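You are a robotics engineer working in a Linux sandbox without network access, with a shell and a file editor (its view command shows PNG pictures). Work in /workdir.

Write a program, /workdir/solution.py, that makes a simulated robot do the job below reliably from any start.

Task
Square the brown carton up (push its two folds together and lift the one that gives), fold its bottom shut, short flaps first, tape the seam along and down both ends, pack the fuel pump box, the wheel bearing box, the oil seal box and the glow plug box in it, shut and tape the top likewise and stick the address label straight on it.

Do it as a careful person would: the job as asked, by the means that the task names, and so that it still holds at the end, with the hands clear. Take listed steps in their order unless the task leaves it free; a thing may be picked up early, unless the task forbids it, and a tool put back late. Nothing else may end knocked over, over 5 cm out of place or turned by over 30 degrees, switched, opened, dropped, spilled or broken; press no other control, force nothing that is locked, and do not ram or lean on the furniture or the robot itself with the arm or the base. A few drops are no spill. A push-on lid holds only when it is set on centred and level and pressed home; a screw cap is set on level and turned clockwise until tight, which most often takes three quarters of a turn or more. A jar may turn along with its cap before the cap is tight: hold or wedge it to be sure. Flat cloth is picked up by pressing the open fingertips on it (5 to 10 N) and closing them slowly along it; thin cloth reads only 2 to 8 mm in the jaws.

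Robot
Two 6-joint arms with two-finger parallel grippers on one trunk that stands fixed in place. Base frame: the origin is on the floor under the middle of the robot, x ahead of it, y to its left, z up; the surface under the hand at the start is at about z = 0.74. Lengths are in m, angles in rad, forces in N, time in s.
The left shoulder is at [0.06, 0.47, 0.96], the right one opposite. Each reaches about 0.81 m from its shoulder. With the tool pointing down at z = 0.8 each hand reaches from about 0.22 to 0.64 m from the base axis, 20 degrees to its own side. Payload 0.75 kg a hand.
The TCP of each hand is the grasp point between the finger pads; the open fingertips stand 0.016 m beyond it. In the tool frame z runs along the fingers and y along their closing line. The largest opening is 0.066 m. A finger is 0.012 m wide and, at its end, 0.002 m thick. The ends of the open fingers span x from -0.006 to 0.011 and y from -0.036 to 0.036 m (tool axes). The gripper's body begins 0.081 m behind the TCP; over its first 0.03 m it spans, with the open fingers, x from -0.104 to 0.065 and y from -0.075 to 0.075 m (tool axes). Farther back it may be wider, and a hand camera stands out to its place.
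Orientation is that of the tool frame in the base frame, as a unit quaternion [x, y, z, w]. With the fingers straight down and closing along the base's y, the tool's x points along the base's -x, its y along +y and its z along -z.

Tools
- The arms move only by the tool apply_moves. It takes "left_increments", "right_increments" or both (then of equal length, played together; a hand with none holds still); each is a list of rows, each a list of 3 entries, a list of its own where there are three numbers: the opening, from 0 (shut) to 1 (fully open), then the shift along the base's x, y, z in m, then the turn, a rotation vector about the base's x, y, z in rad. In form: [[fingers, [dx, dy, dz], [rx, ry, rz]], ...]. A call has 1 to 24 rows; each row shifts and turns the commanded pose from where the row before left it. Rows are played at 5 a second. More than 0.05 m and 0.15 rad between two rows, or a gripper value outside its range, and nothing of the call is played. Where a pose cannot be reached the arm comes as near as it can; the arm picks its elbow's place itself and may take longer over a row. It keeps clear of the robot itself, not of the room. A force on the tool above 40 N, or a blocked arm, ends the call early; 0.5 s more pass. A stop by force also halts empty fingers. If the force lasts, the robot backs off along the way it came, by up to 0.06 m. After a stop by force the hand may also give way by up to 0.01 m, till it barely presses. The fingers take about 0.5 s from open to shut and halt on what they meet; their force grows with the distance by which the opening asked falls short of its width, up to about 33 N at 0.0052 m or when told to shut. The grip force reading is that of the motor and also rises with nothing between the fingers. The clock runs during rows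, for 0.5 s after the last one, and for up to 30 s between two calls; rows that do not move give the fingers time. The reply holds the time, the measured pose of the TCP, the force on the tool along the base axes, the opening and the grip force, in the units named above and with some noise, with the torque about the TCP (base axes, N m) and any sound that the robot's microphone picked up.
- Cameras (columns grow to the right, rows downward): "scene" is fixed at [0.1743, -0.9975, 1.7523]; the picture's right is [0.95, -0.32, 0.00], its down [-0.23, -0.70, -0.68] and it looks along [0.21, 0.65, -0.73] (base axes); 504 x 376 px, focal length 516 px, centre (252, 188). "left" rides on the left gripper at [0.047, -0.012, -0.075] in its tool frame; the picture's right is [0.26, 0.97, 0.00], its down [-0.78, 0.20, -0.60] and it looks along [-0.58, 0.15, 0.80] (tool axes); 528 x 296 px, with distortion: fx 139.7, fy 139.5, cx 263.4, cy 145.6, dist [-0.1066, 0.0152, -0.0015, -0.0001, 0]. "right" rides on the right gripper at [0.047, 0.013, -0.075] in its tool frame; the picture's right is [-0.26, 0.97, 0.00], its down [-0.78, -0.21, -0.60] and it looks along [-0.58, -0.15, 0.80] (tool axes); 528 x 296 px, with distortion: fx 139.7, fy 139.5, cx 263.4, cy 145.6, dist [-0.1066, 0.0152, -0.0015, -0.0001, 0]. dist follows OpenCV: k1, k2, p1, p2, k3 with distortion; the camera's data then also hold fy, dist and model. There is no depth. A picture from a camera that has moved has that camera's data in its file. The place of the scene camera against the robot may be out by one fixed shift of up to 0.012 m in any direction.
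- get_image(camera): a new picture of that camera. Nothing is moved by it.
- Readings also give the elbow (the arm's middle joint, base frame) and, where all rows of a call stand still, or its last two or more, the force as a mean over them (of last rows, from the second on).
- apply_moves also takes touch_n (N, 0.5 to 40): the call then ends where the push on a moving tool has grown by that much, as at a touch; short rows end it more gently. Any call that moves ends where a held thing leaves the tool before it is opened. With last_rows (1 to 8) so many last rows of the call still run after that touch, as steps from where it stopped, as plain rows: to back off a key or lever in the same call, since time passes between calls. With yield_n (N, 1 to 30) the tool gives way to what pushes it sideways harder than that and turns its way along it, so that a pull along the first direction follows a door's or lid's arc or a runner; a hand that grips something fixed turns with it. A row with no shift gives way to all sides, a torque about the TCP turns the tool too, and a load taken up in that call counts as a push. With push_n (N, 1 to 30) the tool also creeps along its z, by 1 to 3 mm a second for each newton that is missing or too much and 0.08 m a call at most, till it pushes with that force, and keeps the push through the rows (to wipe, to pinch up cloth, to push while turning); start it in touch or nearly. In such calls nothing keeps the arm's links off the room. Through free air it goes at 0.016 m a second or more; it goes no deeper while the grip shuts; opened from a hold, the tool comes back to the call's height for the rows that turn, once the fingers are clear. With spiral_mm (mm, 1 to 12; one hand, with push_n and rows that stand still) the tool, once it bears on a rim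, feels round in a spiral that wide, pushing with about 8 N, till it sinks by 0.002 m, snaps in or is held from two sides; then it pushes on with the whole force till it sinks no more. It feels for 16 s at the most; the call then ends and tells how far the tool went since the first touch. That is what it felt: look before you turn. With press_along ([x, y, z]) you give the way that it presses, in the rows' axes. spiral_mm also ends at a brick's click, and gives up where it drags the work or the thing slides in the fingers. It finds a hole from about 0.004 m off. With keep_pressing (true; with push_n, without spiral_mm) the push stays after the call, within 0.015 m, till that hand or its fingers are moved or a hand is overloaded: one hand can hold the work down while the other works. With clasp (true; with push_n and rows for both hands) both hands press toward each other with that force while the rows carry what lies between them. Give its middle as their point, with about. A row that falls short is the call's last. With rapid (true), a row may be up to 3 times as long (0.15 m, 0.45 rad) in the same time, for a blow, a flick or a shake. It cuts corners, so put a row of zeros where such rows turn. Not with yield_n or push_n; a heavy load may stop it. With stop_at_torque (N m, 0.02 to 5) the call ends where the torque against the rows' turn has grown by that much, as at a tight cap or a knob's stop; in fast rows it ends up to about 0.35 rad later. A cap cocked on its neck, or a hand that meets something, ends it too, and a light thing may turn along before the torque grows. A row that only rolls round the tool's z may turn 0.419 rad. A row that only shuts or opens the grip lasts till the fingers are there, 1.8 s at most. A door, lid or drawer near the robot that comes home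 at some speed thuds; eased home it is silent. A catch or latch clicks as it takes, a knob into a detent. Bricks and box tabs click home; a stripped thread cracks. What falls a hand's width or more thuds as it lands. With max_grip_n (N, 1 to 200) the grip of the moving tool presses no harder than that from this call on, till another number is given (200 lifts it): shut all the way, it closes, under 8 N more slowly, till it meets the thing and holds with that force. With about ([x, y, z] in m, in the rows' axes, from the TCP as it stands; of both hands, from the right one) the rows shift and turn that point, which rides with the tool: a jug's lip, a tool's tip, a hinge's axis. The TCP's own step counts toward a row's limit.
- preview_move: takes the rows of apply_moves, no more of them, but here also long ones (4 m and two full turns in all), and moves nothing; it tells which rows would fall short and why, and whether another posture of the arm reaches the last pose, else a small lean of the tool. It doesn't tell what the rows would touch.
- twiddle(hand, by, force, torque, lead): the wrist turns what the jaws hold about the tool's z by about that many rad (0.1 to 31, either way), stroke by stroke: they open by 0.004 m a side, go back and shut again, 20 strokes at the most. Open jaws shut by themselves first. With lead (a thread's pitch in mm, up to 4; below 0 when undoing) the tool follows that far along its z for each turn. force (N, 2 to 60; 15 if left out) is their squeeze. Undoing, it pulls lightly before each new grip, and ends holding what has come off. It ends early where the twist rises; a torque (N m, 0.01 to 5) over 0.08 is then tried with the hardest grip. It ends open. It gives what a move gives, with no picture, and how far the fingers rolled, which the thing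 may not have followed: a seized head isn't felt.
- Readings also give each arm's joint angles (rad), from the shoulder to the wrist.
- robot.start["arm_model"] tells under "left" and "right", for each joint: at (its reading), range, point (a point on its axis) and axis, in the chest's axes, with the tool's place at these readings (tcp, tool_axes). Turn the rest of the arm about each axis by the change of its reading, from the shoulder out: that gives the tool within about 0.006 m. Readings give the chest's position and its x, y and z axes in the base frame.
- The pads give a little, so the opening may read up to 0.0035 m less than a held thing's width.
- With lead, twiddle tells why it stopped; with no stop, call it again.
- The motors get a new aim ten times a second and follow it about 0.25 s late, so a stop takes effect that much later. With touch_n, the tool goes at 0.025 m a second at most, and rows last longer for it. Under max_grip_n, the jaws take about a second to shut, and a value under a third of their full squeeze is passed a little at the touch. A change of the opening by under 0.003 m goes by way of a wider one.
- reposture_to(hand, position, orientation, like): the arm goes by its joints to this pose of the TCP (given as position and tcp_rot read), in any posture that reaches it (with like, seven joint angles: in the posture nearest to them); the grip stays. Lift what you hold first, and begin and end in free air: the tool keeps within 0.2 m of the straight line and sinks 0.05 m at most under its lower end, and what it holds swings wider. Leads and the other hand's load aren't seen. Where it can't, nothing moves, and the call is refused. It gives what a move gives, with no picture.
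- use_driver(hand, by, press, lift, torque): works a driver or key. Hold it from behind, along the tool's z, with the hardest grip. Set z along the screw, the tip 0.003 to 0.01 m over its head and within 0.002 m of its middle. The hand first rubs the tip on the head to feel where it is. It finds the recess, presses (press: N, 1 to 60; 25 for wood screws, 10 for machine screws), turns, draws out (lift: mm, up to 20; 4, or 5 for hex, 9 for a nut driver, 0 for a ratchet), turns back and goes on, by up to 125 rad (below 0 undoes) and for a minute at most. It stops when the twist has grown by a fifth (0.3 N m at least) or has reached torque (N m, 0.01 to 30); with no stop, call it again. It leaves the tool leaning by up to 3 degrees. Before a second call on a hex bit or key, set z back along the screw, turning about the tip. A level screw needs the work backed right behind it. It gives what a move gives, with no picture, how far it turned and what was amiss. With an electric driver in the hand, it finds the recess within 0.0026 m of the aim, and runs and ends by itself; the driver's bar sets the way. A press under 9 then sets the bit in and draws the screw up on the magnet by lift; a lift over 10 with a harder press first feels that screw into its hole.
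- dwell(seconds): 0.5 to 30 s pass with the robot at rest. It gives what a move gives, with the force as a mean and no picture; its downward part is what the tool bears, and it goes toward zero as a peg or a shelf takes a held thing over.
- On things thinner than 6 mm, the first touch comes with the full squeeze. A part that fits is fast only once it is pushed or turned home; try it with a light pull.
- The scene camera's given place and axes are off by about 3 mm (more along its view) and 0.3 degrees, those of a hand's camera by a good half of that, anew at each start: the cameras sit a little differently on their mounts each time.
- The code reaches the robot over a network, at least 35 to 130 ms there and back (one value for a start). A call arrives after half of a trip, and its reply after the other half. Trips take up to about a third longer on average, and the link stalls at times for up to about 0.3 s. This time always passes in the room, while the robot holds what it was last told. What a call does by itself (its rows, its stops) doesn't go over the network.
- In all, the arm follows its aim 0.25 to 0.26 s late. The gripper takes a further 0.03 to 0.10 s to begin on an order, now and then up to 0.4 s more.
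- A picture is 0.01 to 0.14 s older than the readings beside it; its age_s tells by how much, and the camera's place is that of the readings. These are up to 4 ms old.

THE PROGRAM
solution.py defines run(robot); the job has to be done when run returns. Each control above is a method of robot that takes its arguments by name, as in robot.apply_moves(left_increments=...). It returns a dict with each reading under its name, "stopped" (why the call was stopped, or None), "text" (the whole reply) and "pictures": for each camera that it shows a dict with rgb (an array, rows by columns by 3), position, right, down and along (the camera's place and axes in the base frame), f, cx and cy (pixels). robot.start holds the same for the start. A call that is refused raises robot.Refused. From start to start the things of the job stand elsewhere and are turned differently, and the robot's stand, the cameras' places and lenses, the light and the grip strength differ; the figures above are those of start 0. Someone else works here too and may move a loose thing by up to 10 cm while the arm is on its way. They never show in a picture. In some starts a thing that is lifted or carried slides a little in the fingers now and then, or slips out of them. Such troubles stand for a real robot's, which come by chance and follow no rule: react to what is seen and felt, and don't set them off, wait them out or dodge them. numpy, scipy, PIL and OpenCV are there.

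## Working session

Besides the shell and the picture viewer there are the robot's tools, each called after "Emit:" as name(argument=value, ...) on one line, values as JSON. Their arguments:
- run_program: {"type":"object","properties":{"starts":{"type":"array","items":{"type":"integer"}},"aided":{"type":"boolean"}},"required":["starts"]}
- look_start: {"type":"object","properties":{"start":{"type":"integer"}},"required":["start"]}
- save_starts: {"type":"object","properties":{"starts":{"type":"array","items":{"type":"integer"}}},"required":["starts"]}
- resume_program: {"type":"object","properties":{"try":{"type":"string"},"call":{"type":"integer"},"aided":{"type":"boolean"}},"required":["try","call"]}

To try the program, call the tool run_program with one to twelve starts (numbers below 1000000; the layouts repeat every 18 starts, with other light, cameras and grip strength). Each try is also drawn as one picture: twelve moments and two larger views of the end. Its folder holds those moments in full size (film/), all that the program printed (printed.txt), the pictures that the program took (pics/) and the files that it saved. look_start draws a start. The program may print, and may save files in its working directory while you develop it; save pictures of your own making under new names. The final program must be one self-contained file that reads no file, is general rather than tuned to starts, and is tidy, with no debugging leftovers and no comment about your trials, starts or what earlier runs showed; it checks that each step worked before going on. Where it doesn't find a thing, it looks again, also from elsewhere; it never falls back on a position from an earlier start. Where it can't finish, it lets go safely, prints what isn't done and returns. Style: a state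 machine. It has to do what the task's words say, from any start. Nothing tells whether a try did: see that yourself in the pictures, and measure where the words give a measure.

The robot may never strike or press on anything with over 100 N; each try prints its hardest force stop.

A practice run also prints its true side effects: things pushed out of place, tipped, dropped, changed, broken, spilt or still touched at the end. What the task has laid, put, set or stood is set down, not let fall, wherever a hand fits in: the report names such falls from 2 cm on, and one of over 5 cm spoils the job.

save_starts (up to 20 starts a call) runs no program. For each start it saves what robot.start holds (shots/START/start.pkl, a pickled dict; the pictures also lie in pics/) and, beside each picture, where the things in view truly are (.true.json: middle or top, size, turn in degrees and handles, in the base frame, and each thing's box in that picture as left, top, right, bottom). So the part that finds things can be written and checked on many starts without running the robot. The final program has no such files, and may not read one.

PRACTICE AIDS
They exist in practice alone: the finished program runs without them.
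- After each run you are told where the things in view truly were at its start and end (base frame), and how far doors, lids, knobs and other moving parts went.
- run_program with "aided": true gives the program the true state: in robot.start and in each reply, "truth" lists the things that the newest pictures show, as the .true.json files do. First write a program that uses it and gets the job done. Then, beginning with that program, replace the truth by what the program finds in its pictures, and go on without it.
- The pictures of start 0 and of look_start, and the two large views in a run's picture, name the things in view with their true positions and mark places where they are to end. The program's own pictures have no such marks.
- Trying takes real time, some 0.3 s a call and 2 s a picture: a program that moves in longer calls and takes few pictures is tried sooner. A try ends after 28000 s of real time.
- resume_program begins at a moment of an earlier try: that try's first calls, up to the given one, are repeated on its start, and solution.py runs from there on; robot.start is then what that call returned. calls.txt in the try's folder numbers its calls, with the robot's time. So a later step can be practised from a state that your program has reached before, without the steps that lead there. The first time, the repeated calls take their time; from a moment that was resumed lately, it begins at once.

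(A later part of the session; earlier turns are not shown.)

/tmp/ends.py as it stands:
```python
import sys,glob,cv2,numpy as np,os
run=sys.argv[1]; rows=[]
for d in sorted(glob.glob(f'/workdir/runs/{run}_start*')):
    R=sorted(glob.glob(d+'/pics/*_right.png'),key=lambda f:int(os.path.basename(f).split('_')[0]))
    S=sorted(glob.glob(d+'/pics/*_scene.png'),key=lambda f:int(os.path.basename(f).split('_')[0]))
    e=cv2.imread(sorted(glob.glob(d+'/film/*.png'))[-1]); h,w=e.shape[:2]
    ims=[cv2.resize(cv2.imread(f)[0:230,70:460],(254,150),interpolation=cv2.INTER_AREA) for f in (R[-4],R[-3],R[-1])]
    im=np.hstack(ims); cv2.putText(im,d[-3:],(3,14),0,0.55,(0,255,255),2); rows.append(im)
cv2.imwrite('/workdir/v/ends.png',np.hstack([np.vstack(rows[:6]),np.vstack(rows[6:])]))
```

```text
truly, at the end (base frame, m): brown carton middle [0.421, -0.136, 0.792], turned -29.0 degrees; address label middle [0.408, -0.184, 0.845], turned -118.0 degrees; red tape gun middle [0.472, -0.547, 0.769], turned 10.0 degrees; label feeder middle [0.586, 0.133, 0.777], turned -90.0 degrees; folded blue t-shirt middle [0.459, -0.897, 0.769], turned -89.0 degrees; brown carton back wall middle [0.353, -0.274, 0.792], turned to 92.6 degrees (shut 90.0, open 0.0); folded blue t-shirt middle [0.476, -0.892, 0.749], turned -91.0 degrees; brown carton back top flap middle [0.372, -0.24, 0.843], turned to 90.0 degrees (shut 90.0, open 0.0)
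truly, parts that move: brown carton left bottom flap turns from 90 (shut) to 0 (open) degrees: 0 at the start, 0 to 119.6 on the way, 89.7 at the end; brown carton front bottom flap turns from 90 (shut) to 0 (open) degrees: 0 at the start, -5.7 to 90.4 on the way, 90 at the end; brown carton left wall turns from 90 (shut) to 0 (open) degrees: 2 at the start, 2 to 135 on the way, 87.4 at the end; brown carton back bottom flap turns from 90 (shut) to 0 (open) degrees: 0 at the start, -26.1 to 90.3 on the way, 90 at the end; brown carton back wall turns from 90 (shut) to 0 (open) degrees: 178 at the start, 45 to 178 on the way, 92.6 at the end; brown carton left top flap turns from 90 (shut) to 0 (open) degrees: 0 at the start, -0.9 to 110.6 on the way, 89.7 at the end; brown carton right bottom flap turns from 90 (shut) to 0 (open) degrees: -0 at the start, -0 to 114 on the way, 89.7 at the end; brown carton front top flap turns from 90 (shut) to 0 (open) degrees: 0 at the start, -35.5 to 90.4 on the way, 90 at the end
pack: the left hand did not meet the wheel bearing box

start 146: the program ran to its end; ended at 1266 s after 893 calls; force stops 0; side effects: none; picture: runs/116_start146/film.png
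truly, at the start (base frame, m): fuel pump box middle [0.52, 0.108, 0.76], turned 25.0 degrees; brown carton inside top [0.426, -0.188, 0.818], turned -94.0 degrees; wheel bearing box middle [0.366, 0.074, 0.752], turned -168.0 degrees; oil seal box middle [0.514, -0.001, 0.756], turned -82.0 degrees; glow plug box middle [0.387, 0.147, 0.754], turned -177.0 degrees; address label middle [0.636, 0.106, 0.815], turned -72.0 degrees; brown carton back wall middle [0.461, -0.341, 0.751], turned to 178.0 degrees (shut 90.0, open 0.0); brown carton back bottom flap middle [0.372, -0.335, 0.751], turned to 0.0 degrees (shut 90.0, open 0.0); brown carton right wall middle [0.458, -0.376, 0.744], turned to 2.0 degrees (shut 90.0, open 0.0); brown carton front bottom flap middle [0.382, -0.185, 0.742], turned to 0.0 degrees (shut 90.0, open 0.0); brown carton right bottom flap middle [0.373, -0.37, 0.744], turned to -0.0 degrees (shut 90.0, open 0.0); brown carton left wall middle [0.473, -0.156, 0.748], turned to 2.0 degrees (shut 90.0, open 0.0); brown carton left bottom flap middle [0.388, -0.15, 0.748], turned to 0.0 degrees (shut 90.0, open 0.0); brown carton back top flap middle [0.549, -0.347, 0.751], turned to 0.0 degrees (shut 90.0, open 0.0); brown carton right top flap middle [0.543, -0.382, 0.744], turned to -0.0 degrees (shut 90.0, open 0.0); brown carton front top flap middle [0.559, -0.197, 0.742], turned to 0.0 degrees (shut 90.0, open 0.0)
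truly, at the end (base frame, m): address label middle [0.421, -0.18, 0.845], turned -117.0 degrees; brown carton right top flap middle [0.471, -0.234, 0.839], turned to 89.8 degrees (shut 90.0, open 0.0); brown carton back top flap middle [0.391, -0.236, 0.843], turned to 90.0 degrees (shut 90.0, open 0.0); brown carton front top flap middle [0.421, -0.164, 0.843], turned to 90.1 degrees (shut 90.0, open 0.0); brown carton right wall middle [0.506, -0.25, 0.792], turned to 87.5 degrees (shut 90.0, open 0.0); brown carton back wall middle [0.374, -0.27, 0.792], turned to 92.5 degrees (shut 90.0, open 0.0); brown carton left top flap middle [0.341, -0.165, 0.839], turned to 89.8 degrees (shut 90.0, open 0.0); brown carton left wall middle [0.306, -0.15, 0.792], turned to 87.5 degrees (shut 90.0, open 0.0); red tape gun middle [0.555, -0.588, 0.769], turned 10.0 degrees; label feeder middle [0.66, 0.114, 0.777], turned -71.0 degrees; leaflet middle [0.804, -0.255, 0.873], turned -85.0 degrees
truly, parts that move: brown carton back wall turns from 90 (shut) to 0 (open) degrees: 178 at the start, 45 to 178 on the way, 92.5 at the end; brown carton back bottom flap turns from 90 (shut) to 0 (open) degrees: 0 at the start, -25.1 to 90.3 on the way, 90 at the end; brown carton right wall turns from 90 (shut) to 0 (open) degrees: 2 at the start, 2 to 135 on the way, 87.5 at the end; brown carton front bottom flap turns from 90 (shut) to 0 (open) degrees: 0 at the start, -4.8 to 90.4 on the way, 90 at the end; brown carton right bottom flap turns from 90 (shut) to 0 (open) degrees: -0 at the start, -0.1 to 111.8 on the way, 89.7 at the end; brown carton left wall turns from 90 (shut) to 0 (open) degrees: 2 at the start, 2 to 135 on the way, 87.5 at the end; brown carton left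 bottom flap turns from 90 (shut) to 0 (open) degrees: 0 at the start, 0 to 115.6 on the way, 89.7 at the end; brown carton back top flap turns from 90 (shut) to 0 (open) degrees: 0 at the start, -45.3 to 90.3 on the way, 90 at the end

start 147: the program ran to its end; ended at 1297 s after 893 calls; force stops 0; side effects: none; picture: runs/116_start147/film.png
truly, at the start (base frame, m): brown carton middle [0.497, -0.151, 0.742], turned -119.0 degrees; fuel pump box middle [0.51, 0.195, 0.76], turned -82.0 degrees; brown carton inside top [0.458, -0.129, 0.818], turned -119.0 degrees; wheel bearing box middle [0.407, 0.069, 0.752], turned -130.0 degrees; oil seal box middle [0.516, 0.066, 0.756], turned -12.0 degrees; glow plug box middle [0.351, 0.204, 0.754], turned 145.0 degrees; address label middle [0.633, 0.178, 0.815], turned -110.0 degrees; brown carton back bottom flap middle [0.347, -0.239, 0.751], turned to 0.0 degrees (shut 90.0, open 0.0); brown carton back wall middle [0.425, -0.282, 0.751], turned to 178.0 degrees (shut 90.0, open 0.0); brown carton front bottom flap middle [0.419, -0.108, 0.742], turned to 0.0 degrees (shut 90.0, open 0.0); brown carton left bottom flap middle [0.439, -0.079, 0.748], turned to 0.0 degrees (shut 90.0, open 0.0); brown carton left wall middle [0.514, -0.12, 0.748], turned to 2.0 degrees (shut 90.0, open 0.0); brown carton back top flap middle [0.503, -0.325, 0.751], turned to 0.0 degrees (shut 90.0, open 0.0); brown carton front top flap middle [0.575, -0.193, 0.742], turned to 0.0 degrees (shut 90.0, open 0.0); brown carton left top flap middle [0.588, -0.16, 0.748], turned to 0.0 degrees (shut 90.0, open 0.0); red tape gun middle [0.52, -0.477, 0.769], turned 15.0 degrees
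truly, at the end (base frame, m): brown carton middle [0.438, -0.128, 0.792], turned -28.0 degrees; address label middle [0.419, -0.176, 0.845], turned -119.0 degrees; brown carton back top flap middle [0.389, -0.233, 0.843], turned to 90.0 degrees (shut 90.0, open 0.0); brown carton left top flap middle [0.341, -0.161, 0.839], turned to 89.7 degrees (shut 90.0, open 0.0); brown carton front top flap middle [0.42, -0.162, 0.843], turned to 90.1 degrees (shut 90.0, open 0.0); brown carton back wall middle [0.371, -0.267, 0.792], turned to 92.6 degrees (shut 90.0, open 0.0); brown carton left wall middle [0.306, -0.145, 0.792], turned to 87.4 degrees (shut 90.0, open 0.0); red tape gun middle [0.539, -0.478, 0.769], turned 12.0 degrees
truly, parts that move: brown carton back bottom flap turns from 90 (shut) to 0 (open) degrees: 0 at the start, -29.4 to 90.3 on the way, 90 at the end; brown carton back wall turns from 90 (shut) to 0 (open) degrees: 178 at the start, 45 to 178 on the way, 92.6 at the end; brown carton front bottom flap turns from 90 (shut) to 0 (open) degrees: 0 at the start, -5.1 to 90.4 on the way, 90 at the end; brown carton left bottom flap turns from 90 (shut) to 0 (open) degrees: 0 at the start, 0 to 116.7 on the way, 89.7 at the end; brown carton left wall turns from 90 (shut) to 0 (open) degrees: 2 at the start, 2 to 135 on the way, 87.4 at the end; brown carton back top flap turns from 90 (shut) to 0 (open) degrees: 0 at the start, -45.6 to 90.3 on the way, 90 at the end; brown carton front top flap turns from 90 (shut) to 0 (open) degrees: 0 at the start, -34 to 90.4 on the way, 90.1 at the end; brown carton left top flap turns from 90 (shut) to 0 (open) degrees: 0 at the start, -0.8 to 110.7 on the way, 89.7 at the end
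```

```bash
cd /workdir && python3 /tmp/ends.py 116; ls runs/116_start137 runs/116_start137/film; ls runs/116_start137/pics | wc -l; ls runs/116_start143/pics | wc -l
```

```text
runs/116_start137:
calls.txt
film
film.png
pics
printed.txt
solution.py

runs/116_start137/film:
00_0s.png
01_164s.png
02_436s.png
03_725s.png
04_1187s.png
05_1467s.png
06_1674s.png
07_1976s.png
08_2292s.png
09_2499s.png
10_2644s.png
11_2776s.png
574
648
```

View /workdir/runs/116_start137/film.png

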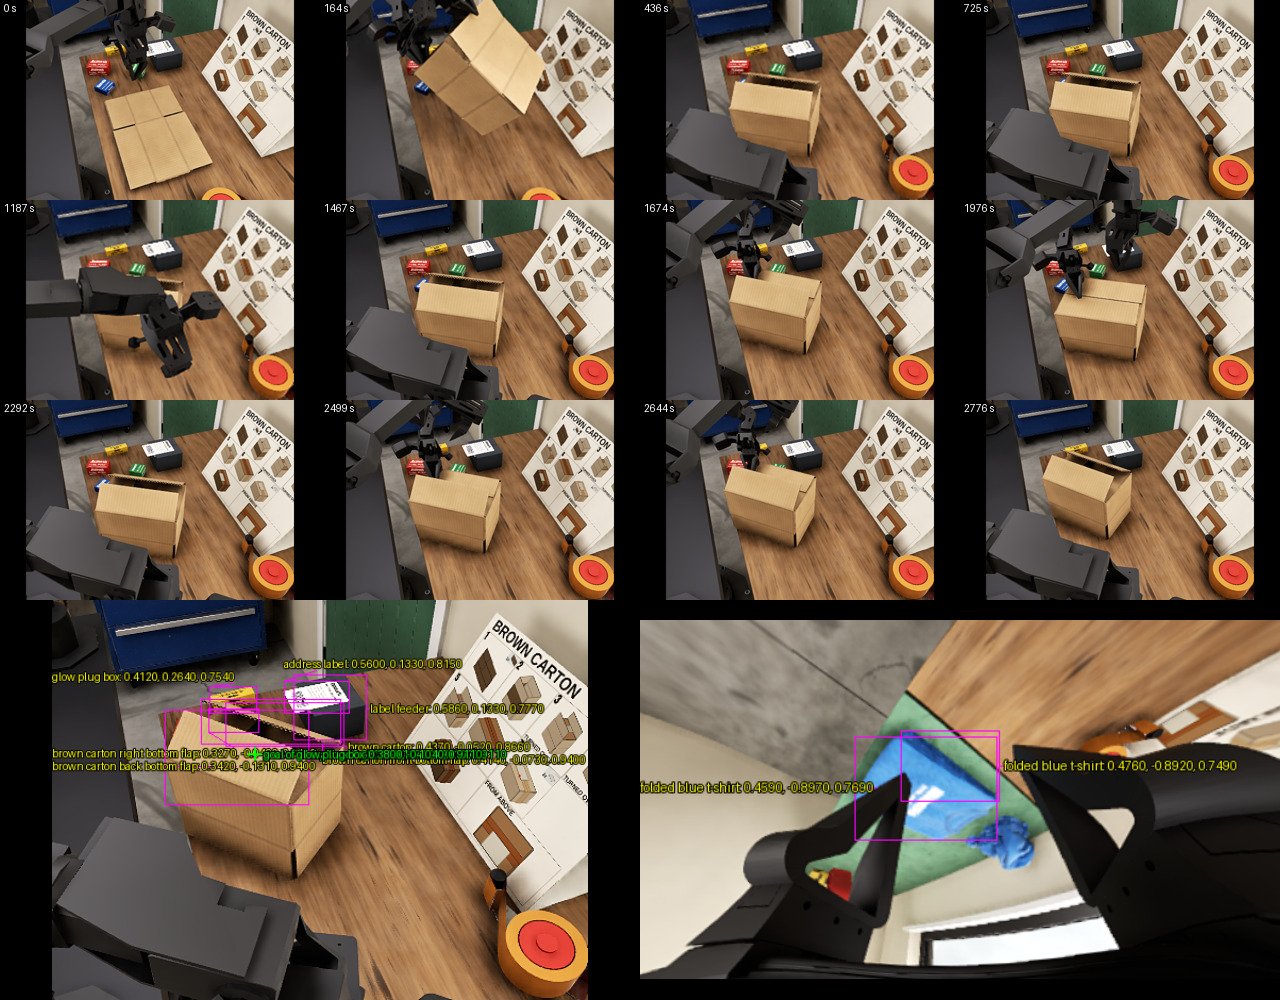

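View /workdir/runs/116_start143/film.png

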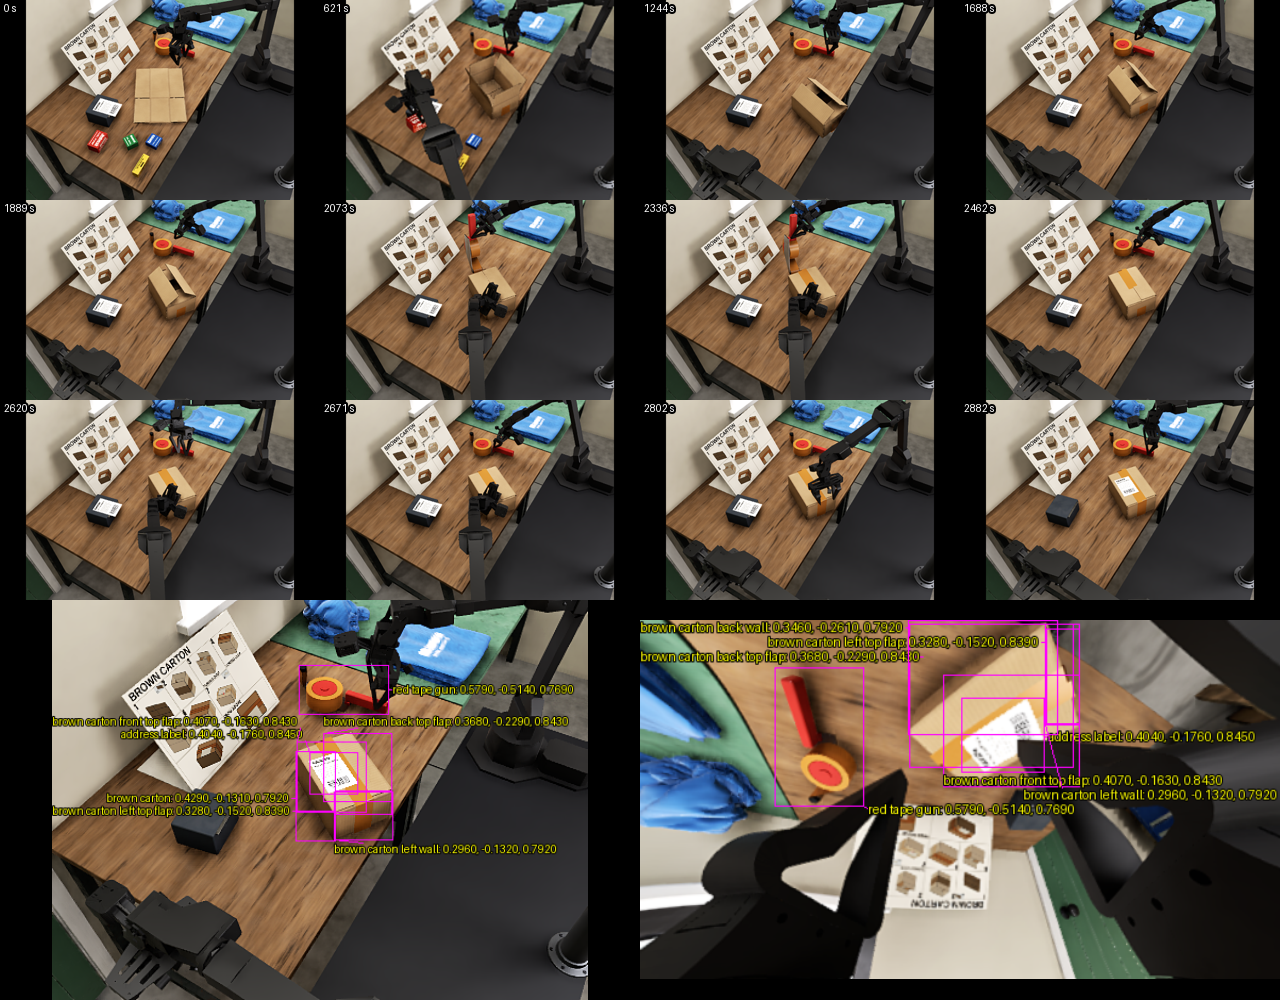

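View /workdir/v/ends.png

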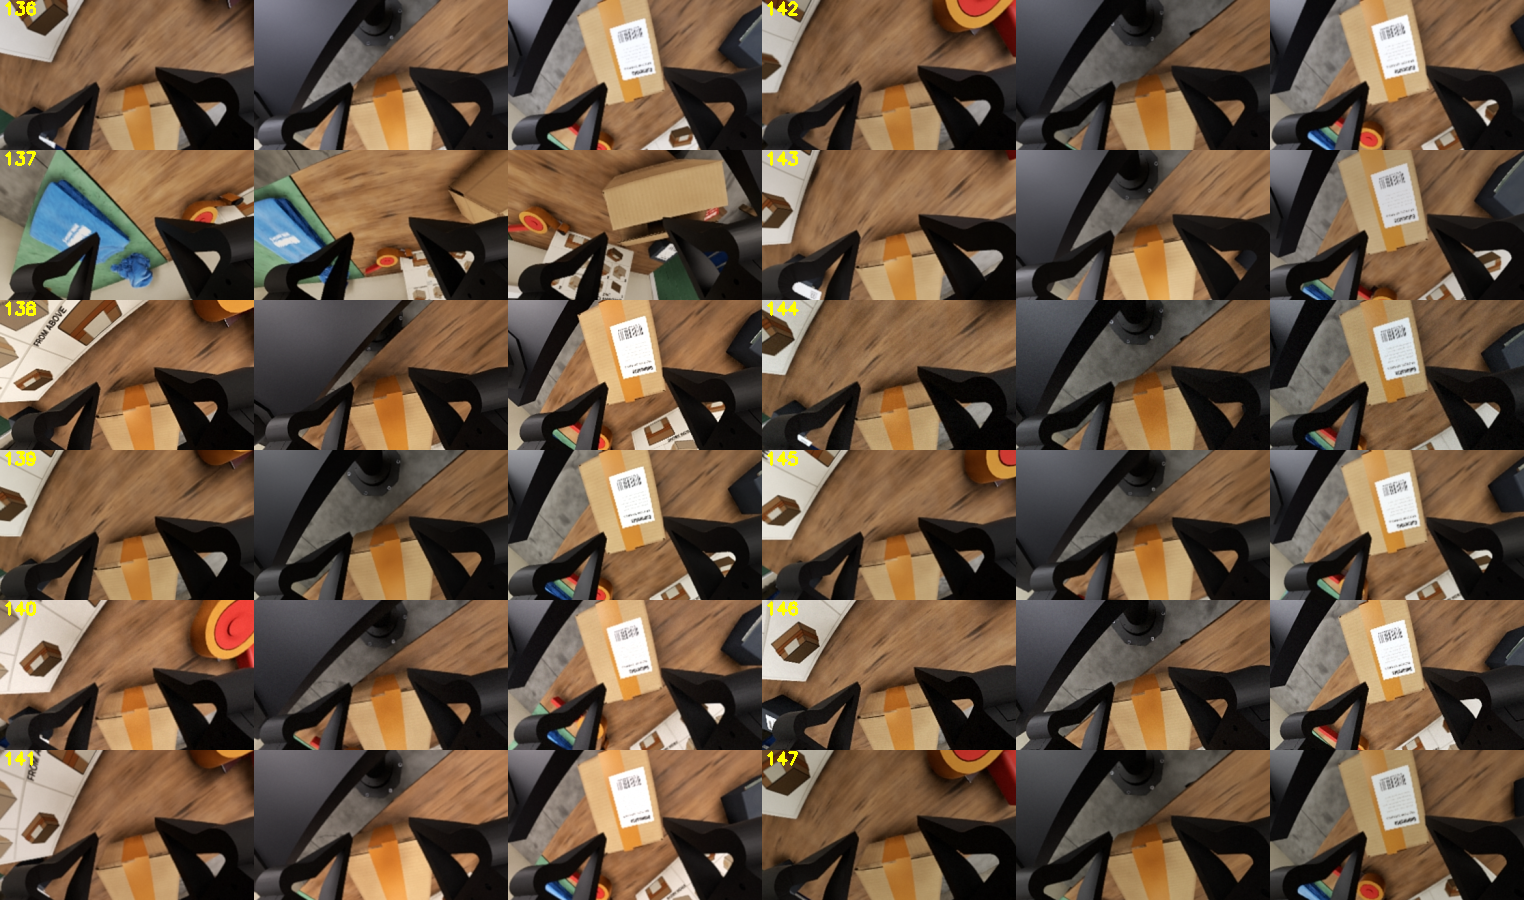

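```bash
cd /workdir && cat /tmp/ends.py; head -5 runs/116_start137/calls.txt; grep -n "left the tool" runs/116_start137/calls.txt | head; ls runs/116_start137/pics | sed -n 150,215p | tr '\n' ' '
```

```text
import sys,glob,cv2,numpy as np,os
run=sys.argv[1]; rows=[]
for d in sorted(glob.glob(f'/workdir/runs/{run}_start*')):
    R=sorted(glob.glob(d+'/pics/*_right.png'),key=lambda f:int(os.path.basename(f).split('_')[0]))
    S=sorted(glob.glob(d+'/pics/*_scene.png'),key=lambda f:int(os.path.basename(f).split('_')[0]))
    e=cv2.imread(sorted(glob.glob(d+'/film/*.png'))[-1]); h,w=e.shape[:2]
    ims=[cv2.resize(cv2.imread(f)[0:230,70:460],(254,150),interpolation=cv2.INTER_AREA) for f in (R[-4],R[-3],R[-1])]
    im=np.hstack(ims); cv2.putText(im,d[-3:],(3,14),0,0.55,(0,255,255),2); rows.append(im)
cv2.imwrite('/workdir/v/ends.png',np.hstack([np.vstack(rows[:6]),np.vstack(rows[6:])]))
1 0.8 s reposture_to
2 3.7 s apply_moves
3 3.8 s get_image
4 6.7 s apply_moves
5 6.8 s get_image
130_left.png 1311_right.json 1311_right.png 1313_right.json 1313_right.png 1315_right.json 1315_right.png 1317_scene.json 1317_scene.png 131_right.json 131_right.png 132_scene.json 132_scene.png 1363_left.json 1363_left.png 1365_left.json 1365_left.png 1367_left.json 1367_left.png 1370_right.json 1370_right.png 1372_right.json 1372_right.png 1375_right.json 1375_right.png 1377_right.json 1377_right.png 1379_scene.json 1379_scene.png 138_right.json 138_right.png 139_left.json 139_left.png 1402_right.json 1402_right.png 1403_left.json 1403_left.png 1404_scene.json 1404_scene.png 140_scene.json 140_scene.png 142_right.json 142_right.png 1437_right.json 1437_right.png 1438_left.json 1438_left.png 1439_scene.json 1439_scene.png 143_left.json 143_left.png 144_scene.json 144_scene.png 1456_left.json 1456_left.png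 1458_left.json 1458_left.png 1460_left.json 1460_left.png 1463_right.json 1463_right.png 1465_right.json 1465_right.png 1467_right.json 1467_right.png 1469_right.json 
```

```bash
cd /workdir && ls dev | tr '\n' ' '; cat dev/mk2.sh; ls -t dev/x*.py | head -5; cat dev/x14.py; cat dev/x15.py; cat dev/dryall.sh; ls runs/116_start137/pics/*scene.png | sed 's/.*\///; s/_scene.png//' | sort -n | tr '\n' ' '
```

```text
a1.py ana.py brief.py cam.py dry.py dry2.py dry3.py dry4.py dryall.sh drypatch.py e1.py e2.py e3.py e4.py e5.py e6.py e7.py e8.py f1.py f2.py f3.py final.sh g1.py g2.py g3.py g4.py g5.py g6.py g7.py h1.py h2.py h3.py h4.py h5.py h6.py h7.py h8.py h9.py harness.py kin.py last.sh layouts.py lib0.py lib1.py mk.sh mk2.sh moved.py off.py offl.py pnp.py s1.py s2.py s3.py show.sh shown.sh sub.py t1.py tile.py track.py unwrap.py vbox.py vis0.py world.pkl x1.py x10.py x11.py x12.py x13.py x14.py x15.py x2.py x3.py x4.py x5.py x6.py x7.py x8.py x9.py #!/bin/bash
# mk2.sh exp.py [try call]
cd /workdir; cat src/[0-9]*.py dev/harness.py dev/$1 > solution.py; python3 -m py_compile solution.py
if [ -n "$2" ]; then echo "$2 $3" > dev/resume.txt; else rm -f dev/resume.txt; fi
dev/x15.py
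dev/x14.py
dev/x13.py
dev/x12.py
dev/x11.py
def run(robot):
    global SPY
    SPY=Spy(robot); print([l for l in robot.start['text'].split('\n') if re.match('heard|stopped|right_(pos|con|tor|tcp)',l)])
    d={}
    for c in ('scene','left','right'): SPY.get_image(camera=c); d.update(SPY.fresh)
    c=true_carton(d); print(c and cstr(c))
def run(robot):
    light(); steps(robot,stop=('put_gun_back','recover'))
#!/bin/bash
cd /workdir; python3 dev/dry2.py $V 0 1 2 3 4 5 6 7 8 > /tmp/d1.txt 2>&1 & python3 dev/dry2.py $V 9 10 11 12 13 14 15 16 17 > /tmp/d2.txt 2>&1; wait; cat /tmp/d1.txt /tmp/d2.txt > /tmp/d.txt
python3 - "$1" <<'PY'
import re,sys
out=''
for l in open('/tmp/d.txt'):
    if ' edge ' in l: out+='\n'+l.split()[0]+':'
    elif re.search(sys.argv[1]+'|!!|Error',l): out+=' '+re.sub(r' rows \d+.*| at \(.*','',l.strip())+' |'
print(out)
PY
000 037 041 059 069 107 132 140 144 152 168 182 212 249 255 261 271 307 340 373 406 438 470 502 534 566 591 629 661 729 752 789 821 884 906 945 977 1002 1038 1070 1133 1154 1191 1223 1249 1285 1317 1379 1404 1439 1471 1495 1527 1559 1583 1618 1649 
```

```bash
cd /workdir && grep -n "class Gun" -A75 src/40_things.py | grep -v '#DEV$' | head -130; grep -n "def room" -A22 src/*.py; grep -n "def ease" -A22 src/50_motion.py; grep -n "def posture_for" -A25 src/50_motion.py; grep -n "def straddle" -A16 src/50_motion.py
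```

```text
197:class Gun(Thing):
198-    """The tape gun: x runs to its nose, the roller stands out toward -y, and it is meant to lie with z up."""
199-    HANDLE, ROLL, ROLLER = vec(-0.0865, -0.017, 0.029), vec(0.0378, 0.009, 0.029), vec(0.142, -0.051, 0.029)
200-    TAIL = HANDLE - X * 0.04
201-    PLATE = level([(-0.036, 0.023), (0.07, 0.021), (0.15, -0.048), (0.14, -0.06), (-0.036, -0.034)], 0.0)
202-    RESTS = {0: (0, 0.029), 90: (7, 0.046), 180: (4, 0.027), -90: (21, 0.05)}    # side: its nose's rise, its height
203-    parts = [(HANDLE, (0.129, 0.0215, 0.031)), (ROLL, (0.11, 0.11, 0.05)),
204-             ((0.125, -0.035, 0.029), (0.058, 0.056, 0.056))]
205-    probes = [("red", 0.04, patch(0.12, 0.014, HANDLE[:2]), 0.5),
206-              ("red", 0.054, patch(0.04, 0.04, ROLL[:2]), 0.4),
207-              ("orange", 0.053, circle(ROLL, 0.047)[:, 0, :2], 0.4),
208-              ("red", 0.04, border(0.15, 0.06, HANDLE[:2]), -0.4)]
209-
210-    def __init__(self):
211-        super().__init__("tape gun")
212-        self.lay(0)
213-
214-    def lay(self, side):
215-        """Sets the side on which it lies, as a turn about its length."""
216-        rise, height = self.RESTS[side]
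217-        self.side = side
218-        self.rest = pose(Z * height, spin(-Y * rad(rise)) @ spin(X * rad(side))) @ pose(Z * -self.HANDLE[2])
219-        handle, tape = apply(self.rest, self.HANDLE), apply(self.rest, circle(self.ROLL, 0.047)[1:7, 0])
220-        self.probes = [("red", handle[2], patch(0.12, 0.014, handle[:2]), 0.8),
221-                       ("orange", tape[:, 2].mean(), tape[:, :2], 0.5),
222-                       ("red", handle[2], border(0.15, 0.08, handle[:2]), -0.4)] if side else Gun.probes
223-
224-    def ways_to_lie(self):
225-        return list(self.RESTS)
226-
227-    def frame(self):
228-        return self.footing() @ self.rest
229-
230-    def spine(self):
231-        """The middles of balls of 0.032 m radius that cover it."""
232-        spots = [self.TAIL, self.HANDLE, self.ROLLER - X * 0.015, *circle(self.ROLL, 0.028, 5)[:, 0]]
233-        return apply(self.frame(), spots)
234-
235-    def rims(self):
236-        """The height and radius of each circle that shows on the roll."""
237-        return [(0.024, 0.055), (0.024, 0.0377)] + [(-0.024, 0.055)] * bool(self.side)
238-
239-    def edges(self):
240-        lines = [circle(self.ROLL + Z * height, radius) for height, radius in self.rims()]
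241-        lines += [outline(self.PLATE)] * bool(self.side)
242-        return np.concatenate([block_edges(*self.blocks()[0]), apply(self.frame(), np.concatenate(lines))])
243-
244-    def faces(self):
245-        solids = [self.blocks()[0], (self.frame() @ pose(self.ROLL), vec(0.085, 0.085, 0.046))]
246-        solids += [(self.frame() @ pose((0.027, -0.007, 0.002)), vec(0.126, 0.058, 0.001))] * bool(self.side)
247-        return np.concatenate([block_faces(*solid) for solid in solids])
248-
249-
250-class HeldGun(Gun):
251-    """The tape gun in the jaws. Its numbers are a shift of the grip and a turn about it."""
252-    GRIP = vec(-0.048, -0.017, 0.029)
253-
254-    def __init__(self, arm, slant):
255-        super().__init__()
256-        self.arm, self.x = arm, vec(0, 0, 0, 0, slant + 5, 0)
257-
258-    def hold(self):
259-        """Its frame in the tool's axes."""
260-        return pose(axes=spin(X * np.pi)) @ pose(self.x[:3], spin(rad(self.x[3:]))) @ pose(-self.GRIP)
261-
262-    def frame(self):
263-        return self.arm.frame @ self.hold()
264-
265-    def rims(self):
266-        return super().rims() + [(-0.024, 0.055)]
267-
268-
269-LEFT, NEAR, RIGHT, FAR = range(4)
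270-UPPER, LOWER = 0, 1
271-LENGTH, WIDTH, CARD, FLAP = 0.22, 0.15, 0.0035, 0.076
272-HINGES = vec(0.0505, 0.047, 0.0505, 0.047)
src/60_job.py:92:    def room(self, *ignored):
src/60_job.py-93-        """A function that gives for points how far they are from the things on the bench."""
src/60_job.py-94-        return distance_to(self.obstacles(*ignored))
src/60_job.py-95-
src/60_job.py-96-    def find_again(self, thing, *cameras):
src/60_job.py-97-        """Looks where a thing is now, from elsewhere too if need be; tells how far it is from where it was."""
src/60_job.py-98-        before, shots = thing.x.copy(), self.look(*cameras)
src/60_job.py-99-        if not locate(thing, shots, self.standing(thing), before, 0.13):
src/60_job.py-100-            self.search(thing)
src/60_job.py-101-            return np.inf
src/60_job.py-102-        thing.x[2] = before[2] + wrap(thing.x[2] - before[2], thing.symmetry)
src/60_job.py-103-        return norm(thing.x[:2] - before[:2])
src/60_job.py-104-
src/60_job.py-105-    def still_there(self, thing, *cameras):
src/60_job.py-106-        """Looks at a thing till two looks agree; tells whether it has stayed near where it was."""
src/60_job.py-107-        before = thing.x.copy()
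src/60_job.py-108-        for _ in range(6):
src/60_job.py-109-            change = self.find_again(thing, *cameras)
src/60_job.py-110-            if change < 0.002 or change == np.inf:
src/60_job.py-111-                break
src/60_job.py-112-        return change < 0.002 and norm(thing.x[:2] - before[:2]) < 0.012 and abs(thing.x[2] - before[2]) < 12
src/60_job.py-113-
src/60_job.py-114-    def roam(self):
206:    def ease(self, thing, width):
207-        """A function that rates, up to 1, how well the hand can come down to a frame at a thing.
208-
209-        slack: how far what is round the hand's body may give way."""
210-        gaps = self.surroundings(thing)
211-
212-        def rating(frame, slack=0.0):
213-            found = [postures(self.side, step)[:1] for step in (frame, raised(frame, 0.07))]
214-            free = min(leeway(q[0]) if q and q[0][4] > 0 else 0.0 for q in found) / 0.3
215-            if free < 0.2:
216-                return 0.0
217-            gap = gaps(found[0][0], width)[0]
218-            return min(free, (gap[:BULK].min() + slack) / 0.025, gap[BULK:].min() / 0.008, 1.0)
219-
220-        return rating
221-
222-    def travel(self, *frames, wrist=0):
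223-        """Goes round all obstacles to the first frame, ready to pass through the others."""
224-        goal, merit = self.posture_for(frames, wrist)
225-        if merit < LEEWAY:
226-            raise Trouble(f"the {self.side} arm does not reach {place(frames[0]).round(2)}")
227-        self.trim, self.friction = np.zeros(6), FRICTION
228-        if self.short:
175:    def posture_for(self, frames, wrist=0):
176-        """The best posture in which to begin straight moves through the frames, and its merit.
177-
178-        wrist: the side to which the wrist has to bend, if that matters; a load keeps it on its side."""
179-        wrist = wrist or self.aim_q[4] * len(self.cargo)
180-
181-        def merit(q):
182-            flip = q[4] * self.aim_q[4] < 0
183-            room = leeway_along(self.side, q, frames[1:]) if q[4] * wrist >= 0 else -1
184-            return room if room < LEEWAY else 1 + min(room, 0.3) - 0.01 * np.abs(q - self.aim_q).sum() - 0.05 * flip
185-
186-        return max(((q, merit(q)) for q in postures(self.side, frames[0])), key=lambda c: c[1], default=(None, -1))
187-
188-    def gap_to_stand(self, frame):
189-        """As the robot reckons it, from its own readings."""
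190-        balls = body(self.side, posture_near(self.side, frame, self.aim_q) - self.offsets.x, self.grip * OPENING)
191-        return (distance_to([STAND])(balls[:, :3]) - balls[:, 3]).min()
192-
193-    def choose(self, plans):
194-        """Of several lists of frames, the one that the arm reaches best with room round its hand."""
195-        gaps = self.surroundings()
196-
197-        def merit(frames):
198-            q, merit = self.posture_for(frames)
199-            if merit < 1:
200-                return merit - 9
123:    def straddle(self, frame, height, what):
124-        """Lowers the open fingers round something; if one lands on its top, tries a little to either side."""
125-        for aside in (0, 0.003, -0.003):
126-            self.move(raised(frame, height) @ pose(Y * aside))
127-            self.settle()
128-            self.move(frame @ pose(Y * aside), speed=0.05)
129-            log('   straddle',what,aside,'%.1f'%(self.lag(-Z)*1000)) #DEV
130-            if self.lag(-Z) < 0.008 or self.short:
131-                self.settle()
132-                return
133-        raise Trouble(f"the {self.side} hand does not get round {what}")
134-
135-    def press(self, force, point=None, aim=None):
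136-        """From now on the hand pushes with this force where it is aimed, with its fingertips or another point."""
137-        self.rig.send({self: self.pressing(force, point, aim)})
138-
139-    def pressing(self, force, point=None, aim=None):
```

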